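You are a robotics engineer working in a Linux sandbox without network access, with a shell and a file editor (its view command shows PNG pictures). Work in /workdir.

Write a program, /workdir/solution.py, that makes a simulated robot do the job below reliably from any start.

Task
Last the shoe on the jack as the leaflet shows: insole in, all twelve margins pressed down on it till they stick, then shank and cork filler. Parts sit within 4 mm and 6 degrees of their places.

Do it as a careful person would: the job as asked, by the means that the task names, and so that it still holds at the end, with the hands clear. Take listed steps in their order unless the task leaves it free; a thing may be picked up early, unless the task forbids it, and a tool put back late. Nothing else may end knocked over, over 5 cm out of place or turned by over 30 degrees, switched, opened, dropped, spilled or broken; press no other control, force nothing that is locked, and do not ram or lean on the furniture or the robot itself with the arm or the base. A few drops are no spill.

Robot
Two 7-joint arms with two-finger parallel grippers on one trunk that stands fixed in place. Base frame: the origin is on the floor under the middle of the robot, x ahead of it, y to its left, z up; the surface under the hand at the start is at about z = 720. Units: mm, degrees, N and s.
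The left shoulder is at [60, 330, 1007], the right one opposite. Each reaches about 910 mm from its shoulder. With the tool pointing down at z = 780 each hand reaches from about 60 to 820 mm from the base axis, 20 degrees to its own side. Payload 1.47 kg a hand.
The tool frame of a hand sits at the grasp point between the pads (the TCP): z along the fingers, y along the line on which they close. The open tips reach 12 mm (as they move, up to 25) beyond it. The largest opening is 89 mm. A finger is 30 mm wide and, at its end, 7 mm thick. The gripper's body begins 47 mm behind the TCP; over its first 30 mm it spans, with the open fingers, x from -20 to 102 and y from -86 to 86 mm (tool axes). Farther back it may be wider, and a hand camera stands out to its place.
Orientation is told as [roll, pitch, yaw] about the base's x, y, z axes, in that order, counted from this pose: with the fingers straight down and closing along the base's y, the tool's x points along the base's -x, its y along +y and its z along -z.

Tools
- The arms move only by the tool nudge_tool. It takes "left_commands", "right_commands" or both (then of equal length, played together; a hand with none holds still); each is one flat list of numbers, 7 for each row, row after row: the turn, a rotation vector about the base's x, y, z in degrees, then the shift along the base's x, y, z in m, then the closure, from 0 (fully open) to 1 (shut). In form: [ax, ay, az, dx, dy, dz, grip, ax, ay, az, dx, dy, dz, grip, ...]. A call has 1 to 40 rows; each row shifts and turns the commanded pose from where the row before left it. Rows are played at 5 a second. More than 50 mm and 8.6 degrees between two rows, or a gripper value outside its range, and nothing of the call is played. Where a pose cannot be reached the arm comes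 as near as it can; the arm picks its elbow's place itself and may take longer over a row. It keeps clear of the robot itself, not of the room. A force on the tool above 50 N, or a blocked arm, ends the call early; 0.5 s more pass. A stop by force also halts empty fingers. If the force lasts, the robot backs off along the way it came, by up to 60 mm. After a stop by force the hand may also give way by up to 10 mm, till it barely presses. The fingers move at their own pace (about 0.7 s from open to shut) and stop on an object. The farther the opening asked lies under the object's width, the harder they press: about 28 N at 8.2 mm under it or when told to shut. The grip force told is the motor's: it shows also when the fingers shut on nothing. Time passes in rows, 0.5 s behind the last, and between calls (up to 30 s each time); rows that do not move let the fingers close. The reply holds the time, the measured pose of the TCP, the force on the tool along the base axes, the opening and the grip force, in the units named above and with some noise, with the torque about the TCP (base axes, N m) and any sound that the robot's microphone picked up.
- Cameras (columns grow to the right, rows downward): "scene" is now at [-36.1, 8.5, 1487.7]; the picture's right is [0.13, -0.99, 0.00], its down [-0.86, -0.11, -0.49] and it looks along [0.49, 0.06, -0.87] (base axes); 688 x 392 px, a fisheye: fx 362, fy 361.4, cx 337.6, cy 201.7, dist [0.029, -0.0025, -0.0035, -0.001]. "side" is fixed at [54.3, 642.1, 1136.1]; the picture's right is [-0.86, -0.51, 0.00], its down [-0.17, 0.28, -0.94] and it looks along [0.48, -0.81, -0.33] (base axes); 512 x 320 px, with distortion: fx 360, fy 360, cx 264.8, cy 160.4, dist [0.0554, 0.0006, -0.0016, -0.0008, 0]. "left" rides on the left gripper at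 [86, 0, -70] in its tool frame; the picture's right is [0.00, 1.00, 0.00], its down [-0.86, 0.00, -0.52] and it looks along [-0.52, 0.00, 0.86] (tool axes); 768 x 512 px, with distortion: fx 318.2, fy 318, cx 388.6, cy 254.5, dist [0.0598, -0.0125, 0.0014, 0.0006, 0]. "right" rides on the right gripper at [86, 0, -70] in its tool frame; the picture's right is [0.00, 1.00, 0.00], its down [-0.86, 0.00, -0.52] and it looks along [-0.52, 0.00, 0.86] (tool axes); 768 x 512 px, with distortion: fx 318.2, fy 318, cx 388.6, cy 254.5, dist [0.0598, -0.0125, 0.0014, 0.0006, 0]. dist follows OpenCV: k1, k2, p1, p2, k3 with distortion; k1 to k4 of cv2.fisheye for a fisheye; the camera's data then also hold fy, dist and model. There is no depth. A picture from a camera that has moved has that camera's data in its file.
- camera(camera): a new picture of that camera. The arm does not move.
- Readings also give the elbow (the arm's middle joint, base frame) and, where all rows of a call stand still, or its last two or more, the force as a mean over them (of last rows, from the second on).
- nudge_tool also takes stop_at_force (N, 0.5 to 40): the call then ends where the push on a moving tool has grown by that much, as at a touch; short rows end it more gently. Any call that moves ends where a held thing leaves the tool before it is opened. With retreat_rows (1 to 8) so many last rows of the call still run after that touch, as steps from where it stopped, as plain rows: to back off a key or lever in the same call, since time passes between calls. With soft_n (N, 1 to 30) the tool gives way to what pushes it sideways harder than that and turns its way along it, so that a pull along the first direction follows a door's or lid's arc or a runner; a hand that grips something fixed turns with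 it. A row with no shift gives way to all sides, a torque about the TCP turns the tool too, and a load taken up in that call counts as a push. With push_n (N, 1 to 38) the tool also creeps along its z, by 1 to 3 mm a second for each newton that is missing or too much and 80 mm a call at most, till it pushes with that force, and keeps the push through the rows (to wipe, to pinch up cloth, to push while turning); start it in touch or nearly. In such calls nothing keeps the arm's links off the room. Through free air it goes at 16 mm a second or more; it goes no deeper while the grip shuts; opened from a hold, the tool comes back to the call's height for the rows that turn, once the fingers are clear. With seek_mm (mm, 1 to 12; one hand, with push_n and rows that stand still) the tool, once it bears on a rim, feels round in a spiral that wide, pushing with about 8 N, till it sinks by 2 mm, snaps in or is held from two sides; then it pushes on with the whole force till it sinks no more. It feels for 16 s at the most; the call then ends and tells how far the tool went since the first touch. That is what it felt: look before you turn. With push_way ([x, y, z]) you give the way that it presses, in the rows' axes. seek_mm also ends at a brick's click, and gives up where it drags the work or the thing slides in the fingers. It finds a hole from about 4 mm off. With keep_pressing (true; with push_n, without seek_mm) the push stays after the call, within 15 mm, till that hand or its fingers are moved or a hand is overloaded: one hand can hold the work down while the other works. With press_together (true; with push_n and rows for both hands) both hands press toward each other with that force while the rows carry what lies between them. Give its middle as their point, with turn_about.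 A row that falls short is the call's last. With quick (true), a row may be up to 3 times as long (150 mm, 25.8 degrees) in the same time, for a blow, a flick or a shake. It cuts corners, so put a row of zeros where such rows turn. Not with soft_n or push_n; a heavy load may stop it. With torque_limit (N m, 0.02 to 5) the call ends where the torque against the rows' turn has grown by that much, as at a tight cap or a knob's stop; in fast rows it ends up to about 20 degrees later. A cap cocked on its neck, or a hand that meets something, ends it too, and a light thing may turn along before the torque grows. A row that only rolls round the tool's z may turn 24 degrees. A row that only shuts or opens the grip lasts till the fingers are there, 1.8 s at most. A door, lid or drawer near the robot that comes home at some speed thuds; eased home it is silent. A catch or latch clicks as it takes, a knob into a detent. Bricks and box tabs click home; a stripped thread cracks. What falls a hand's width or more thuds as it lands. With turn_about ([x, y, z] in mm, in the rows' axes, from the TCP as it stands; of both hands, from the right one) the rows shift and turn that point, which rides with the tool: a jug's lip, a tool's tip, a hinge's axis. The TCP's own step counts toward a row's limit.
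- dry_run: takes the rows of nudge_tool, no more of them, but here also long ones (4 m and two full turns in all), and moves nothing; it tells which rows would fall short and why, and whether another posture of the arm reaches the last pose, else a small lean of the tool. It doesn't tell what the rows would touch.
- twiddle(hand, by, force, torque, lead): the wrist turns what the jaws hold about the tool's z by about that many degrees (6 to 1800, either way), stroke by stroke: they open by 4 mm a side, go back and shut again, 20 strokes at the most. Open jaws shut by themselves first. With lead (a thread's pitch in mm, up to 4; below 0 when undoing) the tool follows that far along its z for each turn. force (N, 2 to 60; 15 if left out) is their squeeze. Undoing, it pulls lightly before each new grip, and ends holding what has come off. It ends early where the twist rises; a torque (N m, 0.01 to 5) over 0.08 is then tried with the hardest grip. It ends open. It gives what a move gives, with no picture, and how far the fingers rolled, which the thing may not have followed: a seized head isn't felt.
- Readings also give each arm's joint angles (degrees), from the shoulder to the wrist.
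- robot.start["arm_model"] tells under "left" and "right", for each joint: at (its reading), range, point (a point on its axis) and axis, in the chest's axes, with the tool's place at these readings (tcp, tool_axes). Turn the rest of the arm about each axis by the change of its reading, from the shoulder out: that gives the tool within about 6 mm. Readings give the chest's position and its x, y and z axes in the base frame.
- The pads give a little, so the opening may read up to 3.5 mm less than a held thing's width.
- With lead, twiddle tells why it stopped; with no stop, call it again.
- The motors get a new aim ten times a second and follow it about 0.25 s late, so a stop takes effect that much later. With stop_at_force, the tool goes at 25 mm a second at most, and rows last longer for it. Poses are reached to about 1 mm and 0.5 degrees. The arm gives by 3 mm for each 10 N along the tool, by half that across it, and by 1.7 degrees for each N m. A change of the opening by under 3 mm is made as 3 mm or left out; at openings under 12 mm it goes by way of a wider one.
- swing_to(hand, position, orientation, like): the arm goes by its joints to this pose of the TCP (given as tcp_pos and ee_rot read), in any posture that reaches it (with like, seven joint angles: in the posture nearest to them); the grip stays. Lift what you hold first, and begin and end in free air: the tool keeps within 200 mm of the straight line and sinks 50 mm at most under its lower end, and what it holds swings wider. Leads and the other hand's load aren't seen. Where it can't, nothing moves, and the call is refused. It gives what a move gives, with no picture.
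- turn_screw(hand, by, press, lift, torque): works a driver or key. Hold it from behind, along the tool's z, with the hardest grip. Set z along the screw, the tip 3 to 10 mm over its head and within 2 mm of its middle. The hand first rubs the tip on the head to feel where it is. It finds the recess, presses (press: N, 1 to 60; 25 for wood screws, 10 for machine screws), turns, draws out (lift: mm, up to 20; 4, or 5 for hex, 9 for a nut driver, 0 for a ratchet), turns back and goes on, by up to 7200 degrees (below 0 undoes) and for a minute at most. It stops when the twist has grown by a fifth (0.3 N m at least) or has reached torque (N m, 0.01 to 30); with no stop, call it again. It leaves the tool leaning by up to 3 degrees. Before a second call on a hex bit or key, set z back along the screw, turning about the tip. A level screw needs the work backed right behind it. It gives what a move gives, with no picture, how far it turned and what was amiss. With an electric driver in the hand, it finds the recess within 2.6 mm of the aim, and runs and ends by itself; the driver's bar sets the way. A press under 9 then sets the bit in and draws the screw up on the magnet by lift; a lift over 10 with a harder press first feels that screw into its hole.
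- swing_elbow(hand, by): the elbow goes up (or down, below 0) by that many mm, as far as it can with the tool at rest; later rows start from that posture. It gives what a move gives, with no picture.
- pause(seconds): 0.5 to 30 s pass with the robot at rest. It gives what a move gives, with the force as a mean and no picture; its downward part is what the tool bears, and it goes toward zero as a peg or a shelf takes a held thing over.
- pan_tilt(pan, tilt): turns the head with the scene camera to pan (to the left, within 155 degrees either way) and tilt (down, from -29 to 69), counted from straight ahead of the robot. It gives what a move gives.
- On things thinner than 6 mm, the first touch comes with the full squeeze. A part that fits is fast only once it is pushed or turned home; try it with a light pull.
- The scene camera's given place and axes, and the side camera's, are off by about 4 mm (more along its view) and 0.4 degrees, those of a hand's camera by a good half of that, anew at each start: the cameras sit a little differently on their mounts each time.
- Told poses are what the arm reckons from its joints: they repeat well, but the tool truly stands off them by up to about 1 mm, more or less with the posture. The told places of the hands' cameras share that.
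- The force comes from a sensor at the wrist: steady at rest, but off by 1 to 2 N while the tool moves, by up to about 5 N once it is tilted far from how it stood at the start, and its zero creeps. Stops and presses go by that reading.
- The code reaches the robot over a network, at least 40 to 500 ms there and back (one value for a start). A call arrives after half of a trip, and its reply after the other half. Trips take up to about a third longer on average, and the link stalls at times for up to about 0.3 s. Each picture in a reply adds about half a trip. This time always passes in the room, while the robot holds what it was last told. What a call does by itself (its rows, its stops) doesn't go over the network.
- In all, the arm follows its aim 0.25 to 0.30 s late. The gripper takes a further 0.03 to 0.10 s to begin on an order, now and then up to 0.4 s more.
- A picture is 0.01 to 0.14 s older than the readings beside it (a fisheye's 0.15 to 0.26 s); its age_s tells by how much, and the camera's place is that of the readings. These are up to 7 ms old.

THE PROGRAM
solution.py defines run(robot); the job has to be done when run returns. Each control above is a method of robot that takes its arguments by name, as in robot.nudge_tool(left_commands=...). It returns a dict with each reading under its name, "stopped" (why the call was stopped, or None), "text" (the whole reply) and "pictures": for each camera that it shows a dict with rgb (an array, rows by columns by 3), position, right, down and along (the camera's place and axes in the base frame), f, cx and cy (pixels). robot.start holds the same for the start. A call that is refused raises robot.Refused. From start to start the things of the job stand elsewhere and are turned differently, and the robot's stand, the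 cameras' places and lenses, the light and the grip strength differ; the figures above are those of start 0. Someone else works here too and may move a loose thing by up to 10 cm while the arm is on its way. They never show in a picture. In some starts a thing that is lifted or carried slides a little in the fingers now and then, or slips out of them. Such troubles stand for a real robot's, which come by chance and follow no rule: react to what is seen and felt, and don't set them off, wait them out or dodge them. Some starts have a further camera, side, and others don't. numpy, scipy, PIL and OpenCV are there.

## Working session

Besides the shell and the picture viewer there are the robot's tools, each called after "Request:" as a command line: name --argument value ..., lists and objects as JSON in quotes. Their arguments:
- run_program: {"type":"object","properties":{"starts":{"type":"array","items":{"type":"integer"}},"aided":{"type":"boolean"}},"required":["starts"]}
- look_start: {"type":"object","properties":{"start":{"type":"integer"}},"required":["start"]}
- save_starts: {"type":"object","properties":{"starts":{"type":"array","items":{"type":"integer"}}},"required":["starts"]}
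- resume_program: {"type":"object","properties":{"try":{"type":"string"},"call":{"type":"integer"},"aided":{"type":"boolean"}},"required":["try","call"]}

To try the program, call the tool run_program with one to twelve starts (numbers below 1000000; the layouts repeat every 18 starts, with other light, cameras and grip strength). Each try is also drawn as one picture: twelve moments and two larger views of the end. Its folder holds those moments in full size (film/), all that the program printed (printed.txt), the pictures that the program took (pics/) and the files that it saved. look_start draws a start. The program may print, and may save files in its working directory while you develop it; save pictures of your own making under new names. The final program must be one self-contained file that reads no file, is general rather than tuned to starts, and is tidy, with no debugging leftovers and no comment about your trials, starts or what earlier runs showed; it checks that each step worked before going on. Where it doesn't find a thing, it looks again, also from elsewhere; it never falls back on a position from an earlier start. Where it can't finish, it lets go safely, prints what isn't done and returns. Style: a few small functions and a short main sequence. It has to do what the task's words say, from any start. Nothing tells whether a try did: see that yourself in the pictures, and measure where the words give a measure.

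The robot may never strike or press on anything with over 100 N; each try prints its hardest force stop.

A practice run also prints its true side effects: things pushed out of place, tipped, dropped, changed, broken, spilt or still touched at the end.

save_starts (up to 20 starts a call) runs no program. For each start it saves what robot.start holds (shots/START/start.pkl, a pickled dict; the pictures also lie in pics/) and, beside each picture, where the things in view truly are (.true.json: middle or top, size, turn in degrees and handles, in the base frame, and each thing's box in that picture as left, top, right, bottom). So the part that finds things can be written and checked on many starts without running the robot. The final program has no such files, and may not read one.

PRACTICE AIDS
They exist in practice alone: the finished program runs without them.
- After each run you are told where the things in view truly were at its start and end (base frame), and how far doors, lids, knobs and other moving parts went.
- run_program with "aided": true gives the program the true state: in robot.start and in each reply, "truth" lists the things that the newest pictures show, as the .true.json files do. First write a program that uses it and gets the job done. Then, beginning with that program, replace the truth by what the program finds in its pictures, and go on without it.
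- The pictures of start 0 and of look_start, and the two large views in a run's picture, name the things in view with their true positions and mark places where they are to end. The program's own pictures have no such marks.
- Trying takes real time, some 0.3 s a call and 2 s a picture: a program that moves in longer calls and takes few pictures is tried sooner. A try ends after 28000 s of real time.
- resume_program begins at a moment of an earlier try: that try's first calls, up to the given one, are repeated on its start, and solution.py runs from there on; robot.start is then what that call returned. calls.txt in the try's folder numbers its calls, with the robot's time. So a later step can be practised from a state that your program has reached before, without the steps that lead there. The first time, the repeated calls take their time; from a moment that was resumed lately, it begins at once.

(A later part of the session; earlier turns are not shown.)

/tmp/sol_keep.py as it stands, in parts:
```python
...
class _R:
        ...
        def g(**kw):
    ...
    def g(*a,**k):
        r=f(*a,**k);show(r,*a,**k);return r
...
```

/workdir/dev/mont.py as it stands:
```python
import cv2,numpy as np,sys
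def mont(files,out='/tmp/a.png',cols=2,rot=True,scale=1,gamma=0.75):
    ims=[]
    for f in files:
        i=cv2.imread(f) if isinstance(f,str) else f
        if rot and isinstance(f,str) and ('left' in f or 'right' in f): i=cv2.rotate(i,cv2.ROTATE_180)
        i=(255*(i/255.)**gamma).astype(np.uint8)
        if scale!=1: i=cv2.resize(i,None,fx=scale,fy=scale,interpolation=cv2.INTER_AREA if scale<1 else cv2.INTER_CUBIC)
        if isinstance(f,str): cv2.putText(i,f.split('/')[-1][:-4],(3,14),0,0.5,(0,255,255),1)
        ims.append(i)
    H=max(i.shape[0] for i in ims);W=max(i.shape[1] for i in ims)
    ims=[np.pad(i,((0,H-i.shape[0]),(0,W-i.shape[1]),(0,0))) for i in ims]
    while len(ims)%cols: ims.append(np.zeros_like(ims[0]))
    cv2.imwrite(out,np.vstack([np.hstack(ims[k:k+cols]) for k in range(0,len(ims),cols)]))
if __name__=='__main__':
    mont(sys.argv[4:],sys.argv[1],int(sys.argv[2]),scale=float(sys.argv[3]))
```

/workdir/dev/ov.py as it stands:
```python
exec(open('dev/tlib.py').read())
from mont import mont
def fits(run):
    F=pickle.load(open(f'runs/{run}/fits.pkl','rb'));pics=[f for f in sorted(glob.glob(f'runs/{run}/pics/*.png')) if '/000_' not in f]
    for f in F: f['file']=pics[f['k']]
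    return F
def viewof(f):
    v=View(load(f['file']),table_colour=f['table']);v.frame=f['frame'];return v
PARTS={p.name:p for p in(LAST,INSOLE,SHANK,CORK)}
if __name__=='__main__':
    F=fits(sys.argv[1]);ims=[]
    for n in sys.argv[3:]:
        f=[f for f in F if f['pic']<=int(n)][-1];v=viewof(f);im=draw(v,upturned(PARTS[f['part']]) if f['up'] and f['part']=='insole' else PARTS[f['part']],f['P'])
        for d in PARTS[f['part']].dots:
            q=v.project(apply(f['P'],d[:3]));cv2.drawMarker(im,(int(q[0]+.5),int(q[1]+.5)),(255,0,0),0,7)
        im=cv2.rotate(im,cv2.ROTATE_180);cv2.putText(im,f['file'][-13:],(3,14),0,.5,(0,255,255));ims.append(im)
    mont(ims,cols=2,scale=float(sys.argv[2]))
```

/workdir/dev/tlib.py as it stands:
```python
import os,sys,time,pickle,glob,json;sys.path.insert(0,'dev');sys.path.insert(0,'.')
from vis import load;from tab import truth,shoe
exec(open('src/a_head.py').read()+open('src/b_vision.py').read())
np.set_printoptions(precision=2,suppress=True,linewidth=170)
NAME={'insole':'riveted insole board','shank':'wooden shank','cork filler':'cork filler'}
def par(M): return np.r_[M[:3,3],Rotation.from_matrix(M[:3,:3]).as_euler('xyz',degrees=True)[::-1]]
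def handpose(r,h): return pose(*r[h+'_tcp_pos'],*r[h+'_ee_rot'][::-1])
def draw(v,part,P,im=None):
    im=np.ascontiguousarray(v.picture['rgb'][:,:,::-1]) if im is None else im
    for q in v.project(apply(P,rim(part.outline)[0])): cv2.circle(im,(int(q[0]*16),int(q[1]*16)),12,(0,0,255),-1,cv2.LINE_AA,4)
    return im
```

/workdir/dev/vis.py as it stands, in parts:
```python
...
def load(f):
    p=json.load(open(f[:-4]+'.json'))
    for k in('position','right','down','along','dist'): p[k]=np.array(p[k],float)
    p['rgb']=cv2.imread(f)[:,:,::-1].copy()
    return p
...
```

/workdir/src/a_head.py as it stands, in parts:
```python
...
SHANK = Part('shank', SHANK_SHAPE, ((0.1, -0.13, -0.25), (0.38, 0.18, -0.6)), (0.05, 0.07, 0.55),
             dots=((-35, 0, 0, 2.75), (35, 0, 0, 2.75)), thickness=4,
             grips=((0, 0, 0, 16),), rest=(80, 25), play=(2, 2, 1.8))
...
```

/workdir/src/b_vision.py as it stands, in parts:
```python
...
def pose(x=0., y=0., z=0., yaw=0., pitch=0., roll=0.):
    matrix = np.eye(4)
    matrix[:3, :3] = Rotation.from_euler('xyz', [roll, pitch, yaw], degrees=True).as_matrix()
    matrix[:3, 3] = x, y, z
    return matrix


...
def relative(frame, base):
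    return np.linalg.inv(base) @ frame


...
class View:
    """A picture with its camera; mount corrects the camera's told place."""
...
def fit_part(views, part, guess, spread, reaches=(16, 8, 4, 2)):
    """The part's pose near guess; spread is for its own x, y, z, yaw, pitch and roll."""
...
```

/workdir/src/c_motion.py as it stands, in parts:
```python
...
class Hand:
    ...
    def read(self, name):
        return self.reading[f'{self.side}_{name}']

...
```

View /tmp/a.png

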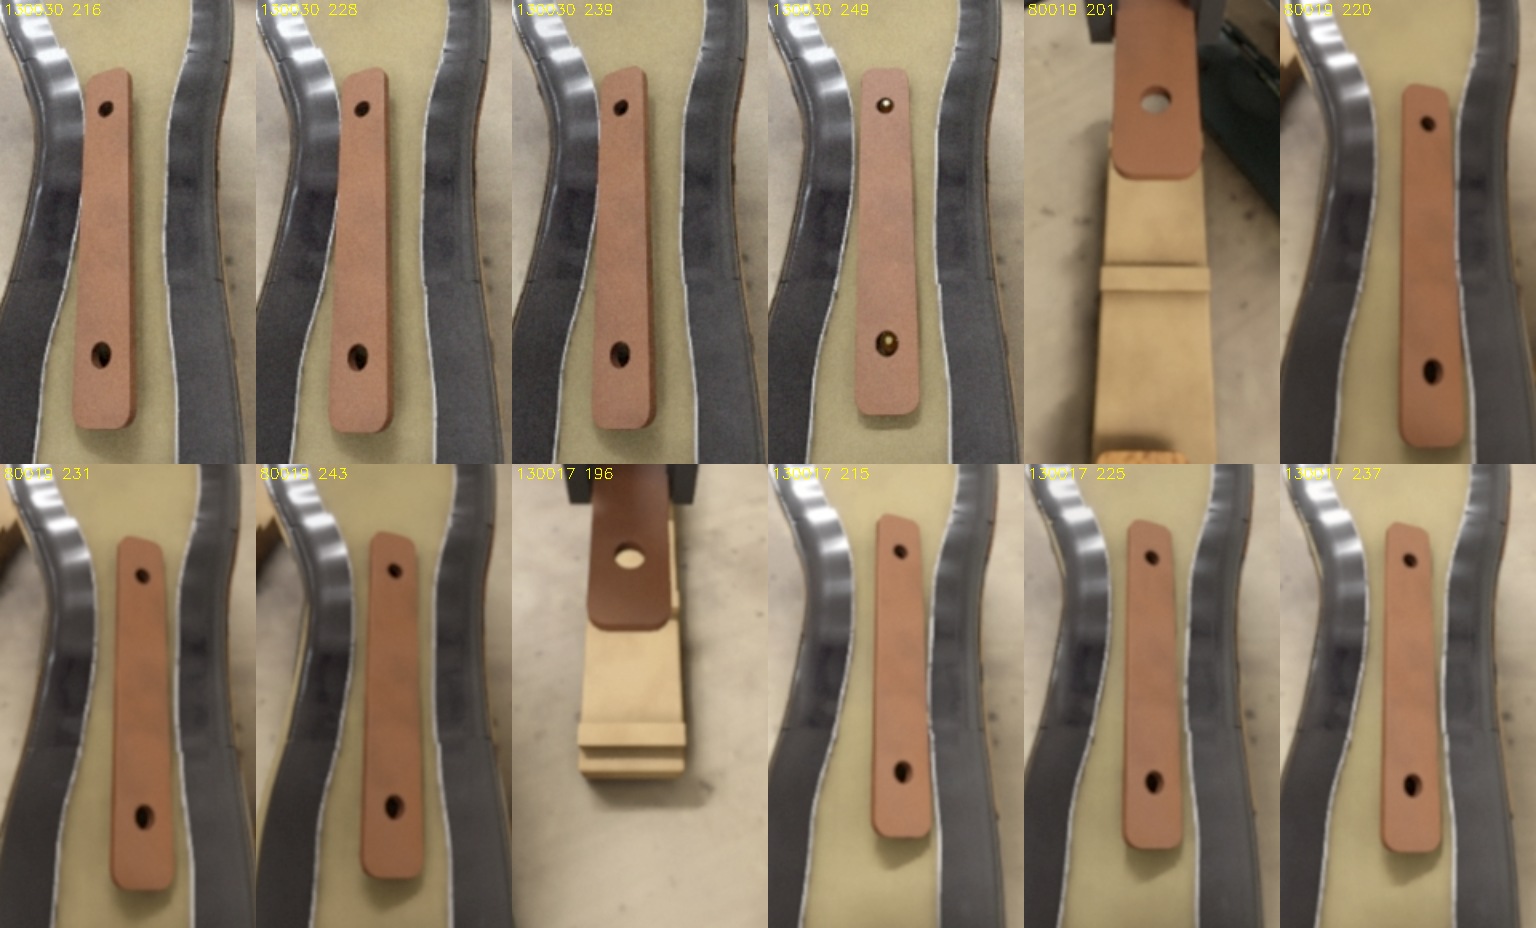

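```bash
cd /workdir && cat > dev/t_roll.py <<'E'
import sys;A=sys.argv;sys.argv=['x']
exec(open('dev/ov.py').read().split("if __name__")[0])
exec(''.join(open(f'src/{n}.py').read() for n in('a_head','b_vision','c_motion','d_task')))
from multiprocessing import Pool
cv2.setNumThreads(1)
np.set_printoptions(precision=1,suppress=True,linewidth=200)
def views(run):
    F=pickle.load(open(f'runs/{run}/fits.pkl','rb'));P=[p for p in sorted(glob.glob(f'runs/{run}/pics/*.png')) if '/000_' not in p]
    seen=set()
    for f in F:
        if f['part']=='shank' and len(f['frames'])==1 and abs(f['frame'][2,3]-991)<5 and abs(f['guess'][2,3]-841.4)<.1 and f['k'] not in seen:
            seen.add(f['k']);yield run,P[f['k']],f
def job(a):
    run,p,f=a;v=View(load(p),np.eye(4),f['table']);v.frame=f['frame'];g=f['guess']
    out=f"{run[:3]} {run[9:]:>6} {p.split('/')[-1][:3]}"
    for r in (0,25,-25):
        P,s=fit_part([v],SHANK,g@pose(z=2*(r!=0),roll=r),(5,3,4,3,5,2) if r else (3,3,2,3,2,2),(24,12,6,3,2) if r else (16,8,4,2))
        e=par(relative(P,g));out+=' | %.2f %5.1f %5.1f %5.1f %5.1f %5.1f %5.1f'%(s,*e)
    return out
if __name__=='__main__':
    J=[x for pat in A[1:] for r in sorted(glob.glob(f'runs/{pat}_*')) for x in list(views(r[5:]))[:5]]
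    with Pool() as p: print('\n'.join(p.map(job,J)))
E
python3 dev/t_roll.py 074 073 058 052
```

```text
074 130017 215 | 0.90   5.5  -4.3   1.9   0.5   0.2   3.0 | 0.97   5.3  -4.7   4.7   0.3   2.6  21.0 | 0.85   5.3  -3.8   3.9   0.4   2.1 -21.6
074 130017 225 | 0.90   2.4  -2.4   0.5   0.3  -1.6   4.0 | 0.96   2.3  -2.9   3.4   0.2   1.1  21.9 | 0.84   2.3  -1.9   2.4   0.3   0.2 -21.1
074 130017 237 | 0.88   2.6  -2.8   1.0   0.3  -0.7   3.2 | 0.94   2.5  -3.2   3.9   0.3   1.9  21.6 | 0.84   2.5  -2.3   2.9   0.3   1.6 -21.0
074 130017 249 | 0.89   2.5  -2.1   0.7   0.0  -1.2   2.6 | 0.95   2.4  -2.5   3.3   0.0   1.1  21.2 | 0.85   2.4  -1.6   2.7   0.0   0.5 -20.1
074 130017 259 | 0.89  -0.1  -1.1   1.0  -0.1  -1.0   2.2 | 0.97  -0.2  -1.6   3.8  -0.1   1.6  21.7 | 0.84  -0.2  -0.7   3.2  -0.1   1.4 -20.3
074 130018 268 | 0.85  -4.1   4.9  -6.7  -1.2  -4.0 -11.1 | 0.83  -8.2   3.9   0.0  -1.0  -2.1  32.7 | 0.92  -8.1   5.2   1.9  -1.0  -1.4 -29.4
074 130018 278 | 0.97   1.2   0.6  -0.4  -0.2  -0.1  -0.5 | 0.92   1.1   0.2   1.1  -0.2   1.4  19.3 | 0.92   1.1   0.9   1.1  -0.2   1.1 -17.9
074 130022 217 | 0.96  -3.0   0.5   3.8   1.4   0.2  -0.3 | 0.95  -3.0   0.2   4.8   1.3   1.1  15.5 | 0.96  -3.0   0.8   4.7   1.4   1.0 -16.8
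074 130022 227 | 0.96   0.8   0.3  -0.8   0.7  -0.4  -0.7 | 0.92   0.7  -0.0   0.5   0.7   1.0  17.1 | 0.95   0.8   0.7   0.3   0.7   0.7 -18.3
074 130026 219 | 0.96  -7.1   5.5  -1.2  -0.0  -0.5  -2.6 | 0.94  -7.1   5.1  -0.6   0.0   0.5  20.1 | 0.94  -7.1   5.8  -0.0   0.1   0.7 -17.0
074 130026 229 | 0.91  -0.6   3.9  -5.8  -0.4  -4.3 -13.3 | 0.78  -1.3   3.2  -4.5  -0.2  -4.3  29.7 | 0.90  -1.1   4.4  -2.9  -0.1  -1.7 -28.7
074 130026 241 | 0.97  -1.3   4.1  -2.9  -0.0  -1.1 -20.5 | 0.81  -1.4   3.4  -3.6   0.0  -1.7  32.8 | 0.92  -1.3   4.6  -2.4   0.1  -0.4 -29.4
074 130026 253 | 0.88  -0.8   3.9  -5.4  -0.5  -4.0 -13.5 | 0.77  -1.5   3.2  -4.6  -0.2  -4.7  30.1 | 0.90  -1.2   4.4  -3.3   0.0  -1.6 -28.5
074 130026 265 | 0.92  -0.8   4.5  -5.5  -0.1  -3.7 -16.2 | 0.83  -1.5   3.7  -4.4  -0.1  -3.8  30.8 | 0.96  -1.3   4.9  -2.9   0.0  -1.3 -28.0
074 130030 216 | 0.89  -2.7   2.8   1.5   0.2  -2.2  -8.3 | 0.76  -2.7   2.1   2.9   0.3  -0.5  24.6 | 0.91  -2.7   3.2   3.9   0.2   0.7 -23.8
074 130030 228 | 0.88  -2.7   2.9   1.5   0.0  -2.2  -7.0 | 0.81  -2.7   2.3   2.6   0.0  -1.1  22.7 | 0.93  -2.7   3.3   3.9   0.1   0.6 -22.4
074 130030 239 | 0.88  -2.9   2.8   1.3   0.2  -2.9  -7.0 | 0.80  -4.1   2.6  -0.5  -0.8 -10.4  29.3 | 0.95  -2.9   3.2   3.8   0.2   0.4 -23.3
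074 130030 249 | 0.97  -0.2   0.6  -0.1   0.1  -0.0  -0.4 | 0.96  -0.2   0.2   1.1   0.1   1.3  17.3 | 0.90  -0.3   0.9   1.2   0.2   1.1 -17.6
074  80019 220 | 0.90  -6.4  -5.5   1.3  -0.4  -0.1   2.2 | 0.96  -6.3  -5.9   3.5  -0.5   2.5  18.5 | 0.85  -6.4  -5.1   2.4  -0.5   1.3 -20.2
074  80019 231 | 0.91  -1.9  -3.5   0.8  -0.3  -1.0   5.7 | 0.97  -2.0  -3.9   3.3  -0.4   1.6  21.7 | 0.83  -2.0  -3.0   2.2  -0.4   1.1 -21.7
074  80019 243 | 0.89  -2.1  -1.8   0.3  -0.8  -1.3   4.4 | 0.97  -2.1  -2.2   3.5  -0.9   1.6  22.2 | 0.84  -2.0  -1.3   2.4  -0.8   1.1 -21.4
074  80019 255 | 0.90  -1.8  -1.5   0.8  -0.8  -0.9   5.9 | 0.96  -1.8  -1.9   3.0  -0.9   1.4  21.4 | 0.85  -1.8  -1.0   2.3  -0.9   1.1 -22.0
074  80019 267 | 0.90  -1.4  -1.5   0.9  -0.8  -1.0   4.9 | 0.94  -1.4  -1.9   3.8  -0.9   2.1  21.9 | 0.84  -1.4  -1.0   2.5  -0.9   1.4 -21.9
073 130018 251 | 0.92   1.3  -3.1   2.2  -7.1   0.4   1.8 | 0.93   0.9  -3.5   4.0  -7.1   2.0  19.6 | 0.88   1.0  -2.7   4.3  -7.1   2.6 -16.4
073 130018 263 | 0.95   1.2  -1.0  -1.0  -9.3  -0.2  -0.8 | 0.94   1.2  -1.4  -0.3  -9.2   0.5  20.1 | 0.94   1.1  -0.7   0.9  -9.2   1.4 -16.5
073 130018 275 | 0.96   1.2  -0.3  -0.6  -9.5  -0.2  -1.2 | 0.94   1.1  -0.7   0.1  -9.5   0.6  20.3 | 0.94   1.2  -0.0   1.0  -9.4   1.4 -15.9
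073 130018 286 | 0.97   1.4  -0.4  -0.7  -9.4   0.0  -0.8 | 0.94   1.3  -0.8  -0.2  -9.4   0.4  19.9 | 0.95   1.2  -0.1   1.2  -9.3   1.7 -16.0
073 130018 298 | 0.94   2.3   0.6  -0.6  -8.5  -0.2  -0.7 | 0.93   2.2   0.2   0.1  -8.4   0.6  20.4 | 0.94   2.1   0.9   1.5  -8.4   1.5 -16.5
073 130021 236 | 0.96   0.1   2.2   2.0  -4.2   1.9  -1.1 | 0.93  -0.0   1.7   3.3  -4.2   3.2  19.6 | 0.94  -0.0   2.5   4.2  -4.1   3.9 -17.0
073 130021 248 | 0.95   0.2  -0.7  -0.2  -0.2  -0.4  -0.4 | 0.95   0.2  -1.0   1.3  -0.3   1.3  18.3 | 0.91   0.2  -0.3   1.4  -0.2   1.2 -18.6
073 130023 222 | 0.97   0.3  -3.1   1.9   4.5   2.6  -0.8 | 0.92  -0.5  -3.4   5.8   4.3   5.2  18.0 | 0.94   0.2  -2.7   2.9   4.5   3.6 -19.5
073 130023 234 | 0.95   0.3   0.4  -0.7   0.3   0.3  -0.2 | 0.95   0.2   0.1   0.8   0.3   1.5  17.5 | 0.92   0.2   0.8   0.6   0.3   1.3 -18.6
073 130027 229 | 0.94  -0.3   1.1   4.0   3.5  -2.9  -0.5 | 0.93  -0.4   0.8   5.0   3.5  -2.0  15.9 | 0.94  -0.4   1.4   4.8   3.4  -2.1 -17.1
073 130027 241 | 0.94  -0.3  -0.8   0.8   0.0  -0.2  -0.6 | 0.94  -0.4  -1.1   2.5   0.0   1.1  18.0 | 0.94  -0.4  -0.4   2.4   0.1   1.3 -18.0
058  80019 217 | 0.97  -0.0  -0.4  -0.9  -0.0   0.4  -0.5 | 0.90  -0.1  -0.8   0.7  -0.0   1.6  18.4 | 0.90  -0.1  -0.0   0.8   0.0   1.7 -18.7
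058  90009 221 | 0.97   0.6  -0.7  -0.7  -0.3  -0.1  -0.2 | 0.94   0.1  -1.0   1.8  -0.3   1.8  19.4 | 0.94   0.4  -0.2   1.0  -0.3   1.3 -19.4
058  90027 227 | 0.96   0.3  -0.1  -0.7  -0.2  -0.1  -0.5 | 0.92   0.2  -0.5   0.9  -0.2   1.3  18.5 | 0.94   0.2   0.3   0.9  -0.2   1.3 -19.1
058  90045 224 | 0.97   0.0   2.1  -1.6  -0.1   0.2  -0.4 | 0.95  -0.1   1.7  -0.7  -0.1   0.9  18.4 | 0.95  -0.1   2.5   0.0  -0.1   1.5 -17.8
058  90045 234 | 0.97  -0.7  -0.3  -1.7  -0.1   0.1  -0.6 | 0.94  -0.8  -0.7  -0.5  -0.2   1.1  18.7 | 0.94  -0.7   0.1  -0.2  -0.1   1.3 -17.8
052  70009 225 | 0.96   0.1   0.2  -0.5   0.1   0.3  -0.2 | 0.94  -0.1  -0.1   1.3   0.1   1.5  18.2 | 0.94  -0.0   0.7   1.0   0.1   1.4 -19.2
052  70011 225 | 0.96  -0.7   0.3   0.0  -0.2   0.4  -0.4 | 0.94  -0.8   0.0   1.4  -0.2   1.8  17.5 | 0.93  -0.8   0.7   1.6  -0.2   1.8 -18.2
052  70014 215 | 0.93   0.4   0.5  -1.3   0.4  -0.2  -0.4 | 0.92   0.1   0.1   1.0   0.4   1.8  18.8 | 0.89  -0.1   0.9   1.2   0.5   1.6 -20.1
052  70027 231 | 0.95   0.2   0.5  -1.3  -0.1  -0.1  -0.1 | 0.90   0.1   0.1   0.2  -0.2   1.1  18.0 | 0.90   0.1   0.9   0.3  -0.1   1.1 -18.3
052  70032 209 | 0.97   0.2   0.2  -0.4  -0.6   0.5   0.1 | 0.92   0.1  -0.2   1.0  -0.6   1.7  18.2 | 0.92   0.0   0.5   1.3  -0.6   1.5 -18.5
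```

```bash
cd /workdir && cat dev/build.sh && cmp solution.py /tmp/final_v13.py; wc -l src/*; cat src/d_task.py
```

```text
#!/bin/bash
cd /workdir; cat src/a_head.py src/b_vision.py src/c_motion.py src/d_task.py $1 > solution.py; python3 -c "import ast;ast.parse(open('solution.py').read())"
   93 src/a_head.py
  249 src/b_vision.py
  169 src/c_motion.py
  569 src/d_task.py
 1080 total


# ---------------------------------------------------------------- finding things

class Bench:
    """The robot's hands and what is known of the shoe and the rests."""

    def __init__(self, robot):
        self.robot = robot
        self.left, self.right = self.hands = Hand(robot, 'left'), Hand(robot, 'right')
        self.shoe, self.shoe_top = None, HINGE + 23
        self.rest, self.rest_slid = None, np.zeros(3)

    def use(self, hand):
        """Make way for this hand."""
        for other in self.hands:
            if other is not hand and not other.park():
                raise Unfinished(f'the {other.side} hand does not get out of the way')
        return hand

    def hands_for(self, frame):
        """Both hands, first the one on the side of the shoe where the frame lies."""
        return self.hands if relative(frame, self.shoe)[1, 3] > 20 else self.hands[::-1]

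    def outward(self, frame):
        """The level direction away from the jack on the frame's side."""
        return self.shoe[:3, 1] * np.sign(relative(frame, self.shoe)[1, 3])

    def note_rest(self, part, found):
        """Learn where a rest stands from the part that lies on it as it was laid out."""
        middle, half_width = part.rest
        self.rest = Block(at_height(levelled(found) @ pose(x=middle), REST_BOARD), (130, half_width))

    def rest_leeway(self):
        """How much farther the rest may be slid."""
        return 0 if self.rest is None else REST_TRAVEL - np.linalg.norm(self.rest_slid)

    def blocks(self):
        """What stands in the way on the table: the jack's base, and the rest that is in use."""
        return [Block(at_height(self.shoe, JACK_BASE), (130, 46)), *filter(None, [self.rest])]

    def overview(self, part, centre, height, radius):
        """Where the head's camera sees the part, roughly."""
        self.use(None)
        view = View(self.robot.camera(camera='scene')['pictures']['scene'])
        view.learn_table_colour(pose(500, 0))
        return search(view, part, centre, height, radius)


def measure_last(hand, rough):
    """The last's pose as this hand sees it, or None."""
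    hand.calibrate(rough)
    view = hand.look_from(apply(rough, [-110, 0, 0]), LOOK_HEIGHT, heading(rough))
    score, guess = search(view, LAST, rough[:2, 3], LAST_TOP, 60)
    if score < 0.3:
        return None
    view = hand.look_from(apply(guess, [-132, 0, 0]), 960, heading(guess))
    found, share = fit_part([view], LAST, guess, (4, 4, .01, 3, .01, .01))
    return found if share > 0.45 else None


def find_shoe(bench):
    for pan in (None, 0, -25, 25):
        if pan is not None:
            bench.robot.pan_tilt(pan=pan, tilt=55)
        score, rough = bench.overview(LAST, (500, 0), LAST_TOP, 400)
        if score < 0.25:
            continue
        for hand in bench.right, bench.left:
            bench.shoe = hand.shoe = measure_last(bench.use(hand), rough)
        if all(hand.shoe is not None for hand in bench.hands):
            return
    raise Unfinished('the last was not found')


def recognise(views, part, centre):
    """The face of the part that is up (itself or its upturned twin) and its pose, or None."""
    best, best_share = None, 0.5
    for roll, level in product((0, 55), (REST_BATTENS, TABLE_TOP, HINGE)):
        for face in [part] if part is SHANK else [part, upturned(part)]:
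            score, guess = search(views[0], face, centre, level + part.thickness + roll / 5, 200, roll)
            for way in {roll, -roll} if score > 0.15 else ():
                found, share = fit_part(views, face, guess @ pose(roll=way),
                                        (6, 6, 8, 4, 6, 10), (12, 6, 3, 2))
                if share > best_share and tilt(found) < 85:
                    best, best_share = (face, found), share
        if best_share > 0.9:
            break
    return best


def look_for(bench, part, place):
    """Recognise the part in two pictures of that place."""
    hand = bench.use(bench.hands_for(place)[0])
    spots = [place[:2, 3] + bench.shoe[:2, 1] * outward * hand.sign - [100, 0] for outward in (35, 130)]
    return recognise([hand.look_from(spot, LOOK_HEIGHT) for spot in spots], part, place[:2, 3])


def locate(bench, part, near):
    """Look for the part where it was last, where the head sees it, then round the jack."""
    def places():
        if near is not None:
            yield near
        yield bench.overview(part, bench.shoe[:2, 3], REST_BATTENS + part.thickness, 330)[1]
        for along, across in product((0, -170, 120), (-130, 130)):
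            yield bench.shoe @ pose(along, across)

    for place in places():
        seen = look_for(bench, part, place)
        if seen is not None and distance(seen[1], place) > 80:
            seen = look_for(bench, part, seen[1])
        if seen is not None:
            return seen
    raise Unfinished(f'the {part.name} was not found')


def refit(view, part, guess):
    """The part's pose if it lies about as guessed or has slid a little from there, else None."""
    best, best_share = fit_part([view], part, guess, (3, 3, 2, 3, 2, 2))
    for slip in pose(-10), pose(10), pose(z=-7), pose(pitch=-10), pose(pitch=10), pose(-20), pose(20):
        if best_share < 0.85:
            found, share = fit_part([view], part, guess @ slip, (5, 3, 4, 3, 5, 2), (24, 12, 6, 3, 2))
            if share > best_share + 0.05:
                best, best_share = found, share
    return best if best_share > 0.35 else None


# ---------------------------------------------------------------- making room for the gripper

def on_shoe(found):
    return found[2, 3] > LAST_TOP - 10


def on_rest(part, found):
    heights = apply(found, rim(part.outline)[0])[:, 2] - part.thickness
    return np.ptp(heights) < 9 and abs(heights.mean() - REST_BATTENS) < 5


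def grasp(found, grip, turn):
    """The hand's frame for a grip from the heel (turn 0) or from the toe (180), the fingers upright."""
    x, y, yaw, width = grip
    spot = found @ pose(x, y, 0, yaw + turn)
    yaw, pitch, _ = angles(spot)
    lower_edge = spot[2, 3] - abs(spot[2, 1]) * width / 2
    edge = pose(*spot[:2, 3], lower_edge, yaw, pitch * (abs(pitch) > 5))
    return edge @ pose(z=finger_length(width) - GRIP_DEPTH)


def clearance(bench, frame, opening):
    """The gap between the shoe's outline and those parts of the gripper that go below its top."""
    knuckle = np.interp(opening, [8, 30, 64, OPEN], [56, 65, 78.5, 86])
    boxes = [(0, 15, opening / 2 + 8, -8), (0, 9, knuckle, 40), (0, 37, 52, 47),
             (-52, 53, 22, 65), (30, 30, 35, 80)]
    points = apply(frame, np.vstack([SQUARE * [long, wide, 0] + [x, 0, z] for x, long, wide, z in boxes]))
    low = apply(np.linalg.inv(bench.shoe), points[points[:, 2] < bench.shoe_top])
    return min((-cv2.pointPolygonTest(np.float32(SOLE), (x, y), True) for x, y, _ in low), default=99)


def has_room(bench, found, grip, turn, spare):
    """Whether the gripper keeps off the shoe, and its fingers off what stands higher than the part."""
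    frame, opening = grasp(found, grip, turn), grip[3] + 7
    fingers = apply(frame, SQUARE * [15, opening / 2 + 8, 0] + [0, 0, GRIP_DEPTH - finger_length(opening)])
    higher = [block for block in bench.blocks() if block.frame[2, 3] > fingers[:, 2].mean() - 3]
    return (all(gap(fingers, block) > spare for block in higher)
            and clearance(bench, frame, opening) > spare + (10 if bench.shoe_top > HINGE + 10 else 4))


def can_slide(bench, part, found, shift):
    """Whether the part may be slid that far: on its rest, with its rest, or over the free table."""
    def keeps_off(points, block, by):
        return gap(points + shift, block) > min(gap(points, block) - 1, by)

    if on_rest(part, found):
        if part.name == INSOLE.name:
            middle = Block(bench.rest.frame, (45, 20))
            return gap(found[:3, 3] + shift, middle) <= max(gap(found[:3, 3], middle), 0)
        board = apply(bench.rest.frame, SQUARE * [*bench.rest.size, 0])
        return (np.linalg.norm(bench.rest_slid + shift) < REST_TRAVEL
                and keeps_off(board, bench.blocks()[0], 5))
    edge = apply(found, rim(part.outline)[0])
    beside = [Block(bench.shoe @ pose(*at), (200, 400))
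              for at in ((-390, 0), (0, 635), (0, -635), (380, 0))]
    return (all(keeps_off(edge, block, -3) for block in bench.blocks() + beside[3:])
            and all(keeps_off(found[:3, 3], block, 0) for block in beside[:3]))


def trapped(bench, part, found):
    """Whether the part has fallen between the jack and a rest that may still be slid away."""
    return (bench.rest_leeway() > 8 and not on_rest(part, found)
            and (bench.rest.frame - found)[:3, 3] @ bench.outward(found) > 0
            and gap(apply(found, rim(part.outline)[0]), bench.rest) < 30)


def slides(bench, part, found):
    """The shifts that sliding the part can give, the shortest first, each with its first stretch."""
    downhill = found[:2, 2] @ bench.shoe[:2, :2] * (tilt(found) > 15)
    queue, seen = [] if trapped(bench, part, found) else [(0, (0, 0), None)], {(0, 0)}
    while queue:
        _, cell, stretch = heappop(queue)
        shift = 5 * bench.shoe[:3, :2] @ cell
        if can_slide(bench, part, found, shift):
            stretch = shift if np.linalg.norm(shift) < 60 else stretch
            yield shift, stretch
            for near in set(product(*((at - 1, at, at + 1) for at in cell))) - seen:
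                seen.add(near)
                heappush(queue, (np.hypot(*near) - downhill @ near, near, stretch))


def plan(bench, part, found, place, stuck):
    """A hand, a grip that reaches both part and place, and the slide that has to come first, if any."""
    @lru_cache
    def reaches(hand, grip, turn):
        take, give = (grasp(at, grip, turn) @ pose(yaw=-4 * hand.sign) for at in (found, hand.shoe @ place))
        return hand.reaches(at_height(take, TRAVEL_HEIGHT), take, at_height(give, TRAVEL_HEIGHT), give)

    grips = part.grips[:1] if stuck and not on_rest(part, found) else part.grips
    options = [(grip, turn) for turn in (0, 180) for grip in grips]
    must_slide = stuck or tilt(found) > 28
    for hand in map(bench.use, bench.hands_for(found)):
        for option in options:
            free = on_shoe(found) or not must_slide and has_room(bench, found, *option, 0)
            if free and reaches(hand, *option):
                return hand, option, None
        for shift, stretch in slides(bench, part, found):
            for option in options if np.linalg.norm(shift) > 12 * must_slide else ():
                if has_room(bench, pose(*shift) @ found, *option, 5) and reaches(hand, *option):
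                    return hand, option, stretch
    return None


def rub(hand, touch, force, motion=None, step=3):
    """Press with the shut fingertips at the touch, and take what lies there along by the motion."""
    hand.opening = 0
    if hand.travel(at_height(touch, TRAVEL_HEIGHT)) and hand.feel(raised(touch, 15)):
        if not hand.feel(raised(touch, -8), step=1.5, force=1.5):
            hand.press(force)
            if motion is not None:
                hand.drag(motion @ hand.frame(), force, step)
    hand.rise()


def slide_home(hand, found, target, yaw):
    """Slide and turn a part that lies on the shoe to the target."""
    motion = at_height(target, found[2, 3]) @ np.linalg.inv(levelled(found))
    rub(hand, touching(found[:3, 3], yaw), 2.5, motion, step=1)


def slide(bench, hand, spot, shift, force):
    """Slide the thing whose top and heading the spot gives, leaning the hand away from the shoe.

    A hand that has to lean far is turned crosswise, so that its knuckles stay above the rest.
    """
    lengthwise = product((0, 10, 20), (wrap(heading(spot), 180), heading(bench.shoe)))
    crosswise = product((25, 32, 40), [heading(bench.shoe) + 90 * hand.sign])
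    for lean, yaw in (*lengthwise, *crosswise):
        touch = touching(spot[:3, 3], hand.easy_yaw(yaw), bench.outward(spot), lean)
        way = [pose(*by * shift) @ touch for by in (0, 0.5, 1)]
        clear = min(clearance(bench, at, 0) for at in way) > 9
        if clear and hand.reaches(at_height(touch, TRAVEL_HEIGHT), *way):
            return rub(hand, touch, force, pose(*shift))
    raise Unfinished('a part lies too near the jack')


def slide_rest(bench, hand, shift):
    slide(bench, hand, bench.rest.frame, shift, 8)
    bench.rest = Block(pose(*0.8 * shift) @ bench.rest.frame, bench.rest.size)
    bench.rest_slid = bench.rest_slid + shift


def make_room(bench, hand, part, found, shift):
    """Slide the part by the shift; a filler that lies on its rest goes along with the rest."""
    if part.name == INSOLE.name:
        slide(bench, hand, found @ pose(x=-37), shift, 3)
    elif on_rest(part, found):
        slide_rest(bench, hand, shift)
    else:
        slide(bench, hand, found, shift, 3)


def widen_gap(bench, part):
    """Slide the rest away from the jack as far as it may go, to free a part that lies between them."""
    if bench.rest_leeway() < 8:
        raise Unfinished(f'the gripper finds no way to the {part.name}')
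    hand = bench.use(bench.hands_for(bench.rest.frame)[0])
    slide_rest(bench, hand, bench.rest_leeway() * bench.outward(bench.rest.frame))


# ---------------------------------------------------------------- picking and placing

def in_hand(hand, part, held):
    """The held part's pose in the hand, measured anew; None if it is gone or has swung away."""
    seen = refit(hand.view(), part, hand.frame() @ held) if hand.holds() else None
    return None if seen is None else relative(seen, hand.frame())


def reach_down(hand, target, width):
    """Lower the open fingers beside a part of that width; False if they don't get below its top."""
    hand.feel(raised(target, 20), step=4)
    if hand.feel(target, step=2, force=3):
        return True
    touch, length = hand.frame(), finger_length(hand.opening)
    hand.move(raised(touch, finger_length(width) - length))  # the fingers lengthen as they shut
    return touch[2, 3] < max(target[2, 3] + GRIP_DEPTH - 2, TABLE_TOP + length + 2)


def take(hand, part, found, grip, turn):
    """Grip the part and lift it; its pose in the hand, or None with the hand empty."""
    hand.opening, over = grip[3] + 7, raised(grasp(found, grip, turn), 32)
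    if not (hand.travel(at_height(over, TRAVEL_HEIGHT)) and hand.feel(over, 5)):
        return None
    seen = refit(hand.view(), part, found)
    if seen is None or distance(seen, found) > 6 or not reach_down(hand, grasp(seen, grip, turn), grip[3]):
        return None
    hand.grip(grip[3] - 10)
    hand.taken_from, held = hand.frame(), relative(seen, hand.frame())
    for height, step in ((hand.frame()[2, 3] + 20, 5), (TRAVEL_HEIGHT, 25)):
        hand.move(at_height(hand.taken_from, height), step=step)
        held = in_hand(hand, part, held)
        if held is None:
            hand.feel(raised(hand.taken_from, 1), step=3)
            hand.let_go()
            break
    return held


def hand_over(giver, taker, part, held, turn):
    """Pass a part that is held face down to the other hand; its pose in that hand, or None."""
    meeting, askew = pose(400, 0, 1050), np.degrees(np.arctan2(-held[1, 2], held[2, 2]))
    if not giver.travel(meeting @ pose(pitch=22, roll=-90 * giver.sign - askew / 2), step=25):
        return None
    x, y, yaw, width = part.handle
    grip, taker.opening = pose(x, y, finger_length(width) - GRIP_DEPTH, yaw + turn), width + 20
    face = giver.frame() @ held @ pose(z=-part.thickness, roll=180)
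    away = face @ grip @ pose(z=130)
    arrived = taker.travel(away) and taker.feel(face @ grip @ pose(z=32), 5)
    face = refit(taker.view(), part, face) if arrived else None
    if face is not None and taker.feel(face @ grip, step=2):
        taker.grip(width - 10)
    if not taker.holds():
        taker.grip(width + 20)
        taker.move(away, step=15)
        return None
    held = relative(face, taker.frame())
    giver.grip(giver.opening + 30)
    giver.move(giver.frame() @ pose(z=130), step=15)
    return held if giver.park() and taker.move(meeting, step=25) else None


def pick(bench, part, place, near):
    """Find the part and take it; the hand, and the part's pose in that hand.

    A part on the shoe that the fingers can't get hold of is slid to its place; the pose is then None.
    """
    misses = 0
    for _ in range(20):
        face, found = locate(bench, part, near)
        rest_unknown = near is None or bench.rest is None or gap(found[:3, 3], bench.rest) > 0
        if rest_unknown and on_rest(part, found):
            bench.note_rest(part, found)
        way, near = plan(bench, face, found, place, stuck=misses > 1), found
        if way is None:
            widen_gap(bench, part)
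            continue
        hand, (grip, turn), shift = way
        if shift is not None:
            make_room(bench, hand, face, found, shift)
            misses = 0
            continue
        if misses > 1 and on_shoe(found) and face is part:
            slide_home(hand, found, hand.shoe @ place, heading(hand.frame()))
            return hand, None
        held = take(hand, face, found, grip, turn)
        misses += held is None
        if held is not None and face is not part:
            giver, hand = hand, bench.left if hand is bench.right else bench.right
            held = hand_over(giver, hand, part, held, turn)
            if held is None:
                bench.use(giver).put_back()
        if held is not None:
            return hand, held
    raise Unfinished(f'the {part.name} could not be picked up')


def put(hand, part, held, place):
    """Bring the held part down over its place and let it go."""
    target = raised(hand.shoe @ place, 12 if part is INSOLE else 0)
    over = raised(target, 75 if part is INSOLE else 50)
    hand.move(at_height(levelled(hand.frame() @ held), over[2, 3]) @ np.linalg.inv(held), step=25)
    if not hand.move(over @ np.linalg.inv(held), step=25) and hand.holds():
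        raise Unfinished(f'the way to the shoe is blocked for the {part.name}')
    for height, step in ((16, 4), (0, 1)):
        seen = in_hand(hand, part, held)
        held = held if seen is None else seen
        if not (hand.holds() and hand.feel(raised(target, height) @ np.linalg.inv(held), step, force=2)):
            break
    hand.let_go()


def look_over(hand, part, target):
    """A view from above the heel end of the part's place."""
    heel = part.outline[:, 0].min()
    return hand.look_from(apply(target, [heel, 0, 0]), 900 - 0.42 * heel, heading(target))


def inspect(hand, part, target):
    """The part's pose counted from the target, or None if it does not lie about there."""
    view = look_over(hand, part, target)
    seen = refit(view, part, target)
    if seen is None or distance(seen, target) > 6:
        seen = refit(view, part, search(view, part, target[:2, 3], target[2, 3], 20)[1])
    if seen is None or distance(seen, target) > 20 or tilt(seen) > (8 if part is INSOLE else 40):
        return None
    error = relative(seen, target)
    return error if -10 < error[2, 3] < 7 and abs(heading(error)) < 20 else None


def close_enough(error, along, across, lean, turn=2.5):
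    lies_flat = error[2, 3] < 2 and tilt(error) < lean
    return lies_flat and np.linalg.norm(error[:2, 3] / (along, across)) < 1 and abs(heading(error)) < turn


def straighten(hand, part, target, yaw):
    """Push the part sideways onto the target with both fingers, neither gripping it nor bearing on it."""
    grip = part.grips[0]
    frame = grasp(target, grip, 0 if abs(wrap(yaw - heading(target))) < 90 else 180)
    hand.opening = grip[3] + 16
    if hand.travel(at_height(frame, TRAVEL_HEIGHT)):
        reach_down(hand, frame, grip[3])
        hand.grip(grip[3] + 1)
        hand.let_go()


def settle(hand, part, place):
    """Check the part in the shoe and bring it to its place; False if it does not get there.

    The shank is not slid sideways: caught on one rivet, it would drag the insole along.
    """
    target, yaw = hand.shoe @ place, heading(hand.frame())
    if part is not INSOLE:
        rub(hand, touching(target[:3, 3], yaw), 4)
    error, slack = inspect(hand, part, target), 0.4
    for _ in range(5):
        if error is None or close_enough(error, *part.play):
            break
        way = -error[:2, 3] / (np.linalg.norm(error[:2, 3]) + 1e-6)
        if part is SHANK and max(abs(error[1, 3]) + 35 * abs(error[1, 0]), 1) > abs(error[0, 3]):
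            straighten(hand, part, target, yaw)
        else:
            slide_home(hand, target @ error, target @ pose(*way * slack), yaw)
        error = inspect(hand, part, target)
        if error is not None:
            slack = np.clip(slack - error[:2, 3] @ way, 0, 2.5)
    return error is not None and close_enough(error, 3, 3, 8, 4.5)


def lay(bench, part, place):
    """Lay the part in its place, which is told in the last's frame."""
    near = None
    for _ in range(5):
        hand, held = pick(bench, part, place, near)
        if held is not None:
            put(hand, part, held, place)
        if settle(hand, part, place):
            return
        near = hand.frame()
    raise Unfinished(f'the {part.name} is not in its place')


# ---------------------------------------------------------------- the job

def hinge_frame(shoe, margin):
    return shoe @ pose(*margin[:2], HINGE - LAST_TOP, margin[2])


def fold(hand, margin):
    """Sweep a margin inward with the shut fingertips and press it down; False if out of reach."""
    hinge = hinge_frame(hand.shoe, margin)
    across = wrap(margin[2], 180)
    yaw = hand.easy_yaw(heading(hand.shoe) + (across if abs(across) < 45 else 0))
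    side = hand.shoulder - hinge[:2, 3]
    for lean in (0, 8, 14, 20, 26):
        tool = touching(np.zeros(3), yaw, side, lean)
        front = (apply(tool, FINGERTIPS) @ hinge[:3, 1]).max()
        path = [pose(*apply(hinge, [0, inward, up])) @ tool
                for inward, up in ((-17 - front, 35), (-17 - front, 12), (-front, 12), (9, 6), (9, 35))]
        if hand.reaches(*path):
            break
    else:
        return False
    hand.opening = 0
    if hand.move(at_height(hand.frame(), max(path[0][2, 3], hand.frame()[2, 3])), path[0]):
        if hand.move(*path[1:4], step=5, stop_at_force=8):
            hand.feel(raised(path[3], -8), step=1.5, force=2)
            hand.press(10)
        hand.move(at_height(hand.frame(), path[4][2, 3]), step=15)
    return True


def standing_margins(hand, margins):
    """The margins beside which the insole still shows."""
    middle = np.mean([x for x, _, _ in margins.values()])
    view = hand.look_from(apply(hand.shoe, [max(middle - 70, -132), 0, 0]), 930, heading(hand.shoe))
    likeness = view.likeness(INSOLE)
    patch = np.array([[(along, inward, 3) for along in range(-6, 7, 2)] for inward in range(8, 13)])
    return [name for name, margin in margins.items()
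            if sample(likeness, view.project(apply(hinge_frame(hand.shoe, margin), patch))).mean() > 0.15]


def last_margins(bench):
    for margins in MARGINS:
        standing = list(margins)
        for _ in range(3):
            for name in standing:
                if not any(fold(bench.use(hand), margins[name]) for hand in (bench.right, bench.left)):
                    raise Unfinished(f'the {name} margin is out of reach')
            standing = standing_margins(bench.use(bench.right), margins)
            if not standing:
                break
        else:
            raise Unfinished(f'margins that do not stick: {", ".join(standing)}')
    bench.shoe_top = HINGE + 4


def find_rivets(hand):
    """The seated insole's pose in the last's frame, measured by its rivets."""
    insole = hand.shoe @ pose(z=INSOLE.thickness)
    for along in (-90, -110, -75):
        view = hand.look_from(apply(insole, [along, 0, 0]), 890, heading(insole))
        found, share = fit_part([view], INSOLE._replace(outline=None), insole,
                                (2, 2, .01, .7, .01, .01), (12, 6, 3, 2))
        if share > 0.5:
            return relative(found, hand.shoe)
    raise Unfinished('the rivets were not found')


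def find_hollow(hand):
    """The cork's place in the last's frame, centred between the folded margins where they show well."""
    place = hand.shoe @ pose(*CORK_ON_LAST)
    found, share = fit_part([look_over(hand, CORK, place)], HOLLOW, place,
                            (.01, 2, .01, .01, .01, .01), (8, 4, 2))
    return relative(found if share > 0.4 else place, hand.shoe)


def lay_insole(bench):
    lay(bench, INSOLE, pose(*INSOLE_ON_LAST))
    bench.rest, bench.rest_slid = None, np.zeros(3)


def lay_shank(bench):
    lay(bench, SHANK, find_rivets(bench.use(bench.right)) @ pose(*SHANK_ON_INSOLE))


def lay_cork(bench):
    lay(bench, CORK, find_hollow(bench.use(bench.right)))


def run(robot):
    bench = Bench(robot)
    steps = {'insole': lay_insole, 'margins': last_margins, 'shank': lay_shank, 'cork filler': lay_cork}
    try:
        find_shoe(bench)
        for name, step in list(steps.items()):
            step(bench)
            del steps[name]
    except (Unfinished, robot.Refused) as reason:
        print(f'Not done: {", ".join(steps)} ({reason})')
    for hand in bench.hands:
        hand.put_back()
        hand.park()
```

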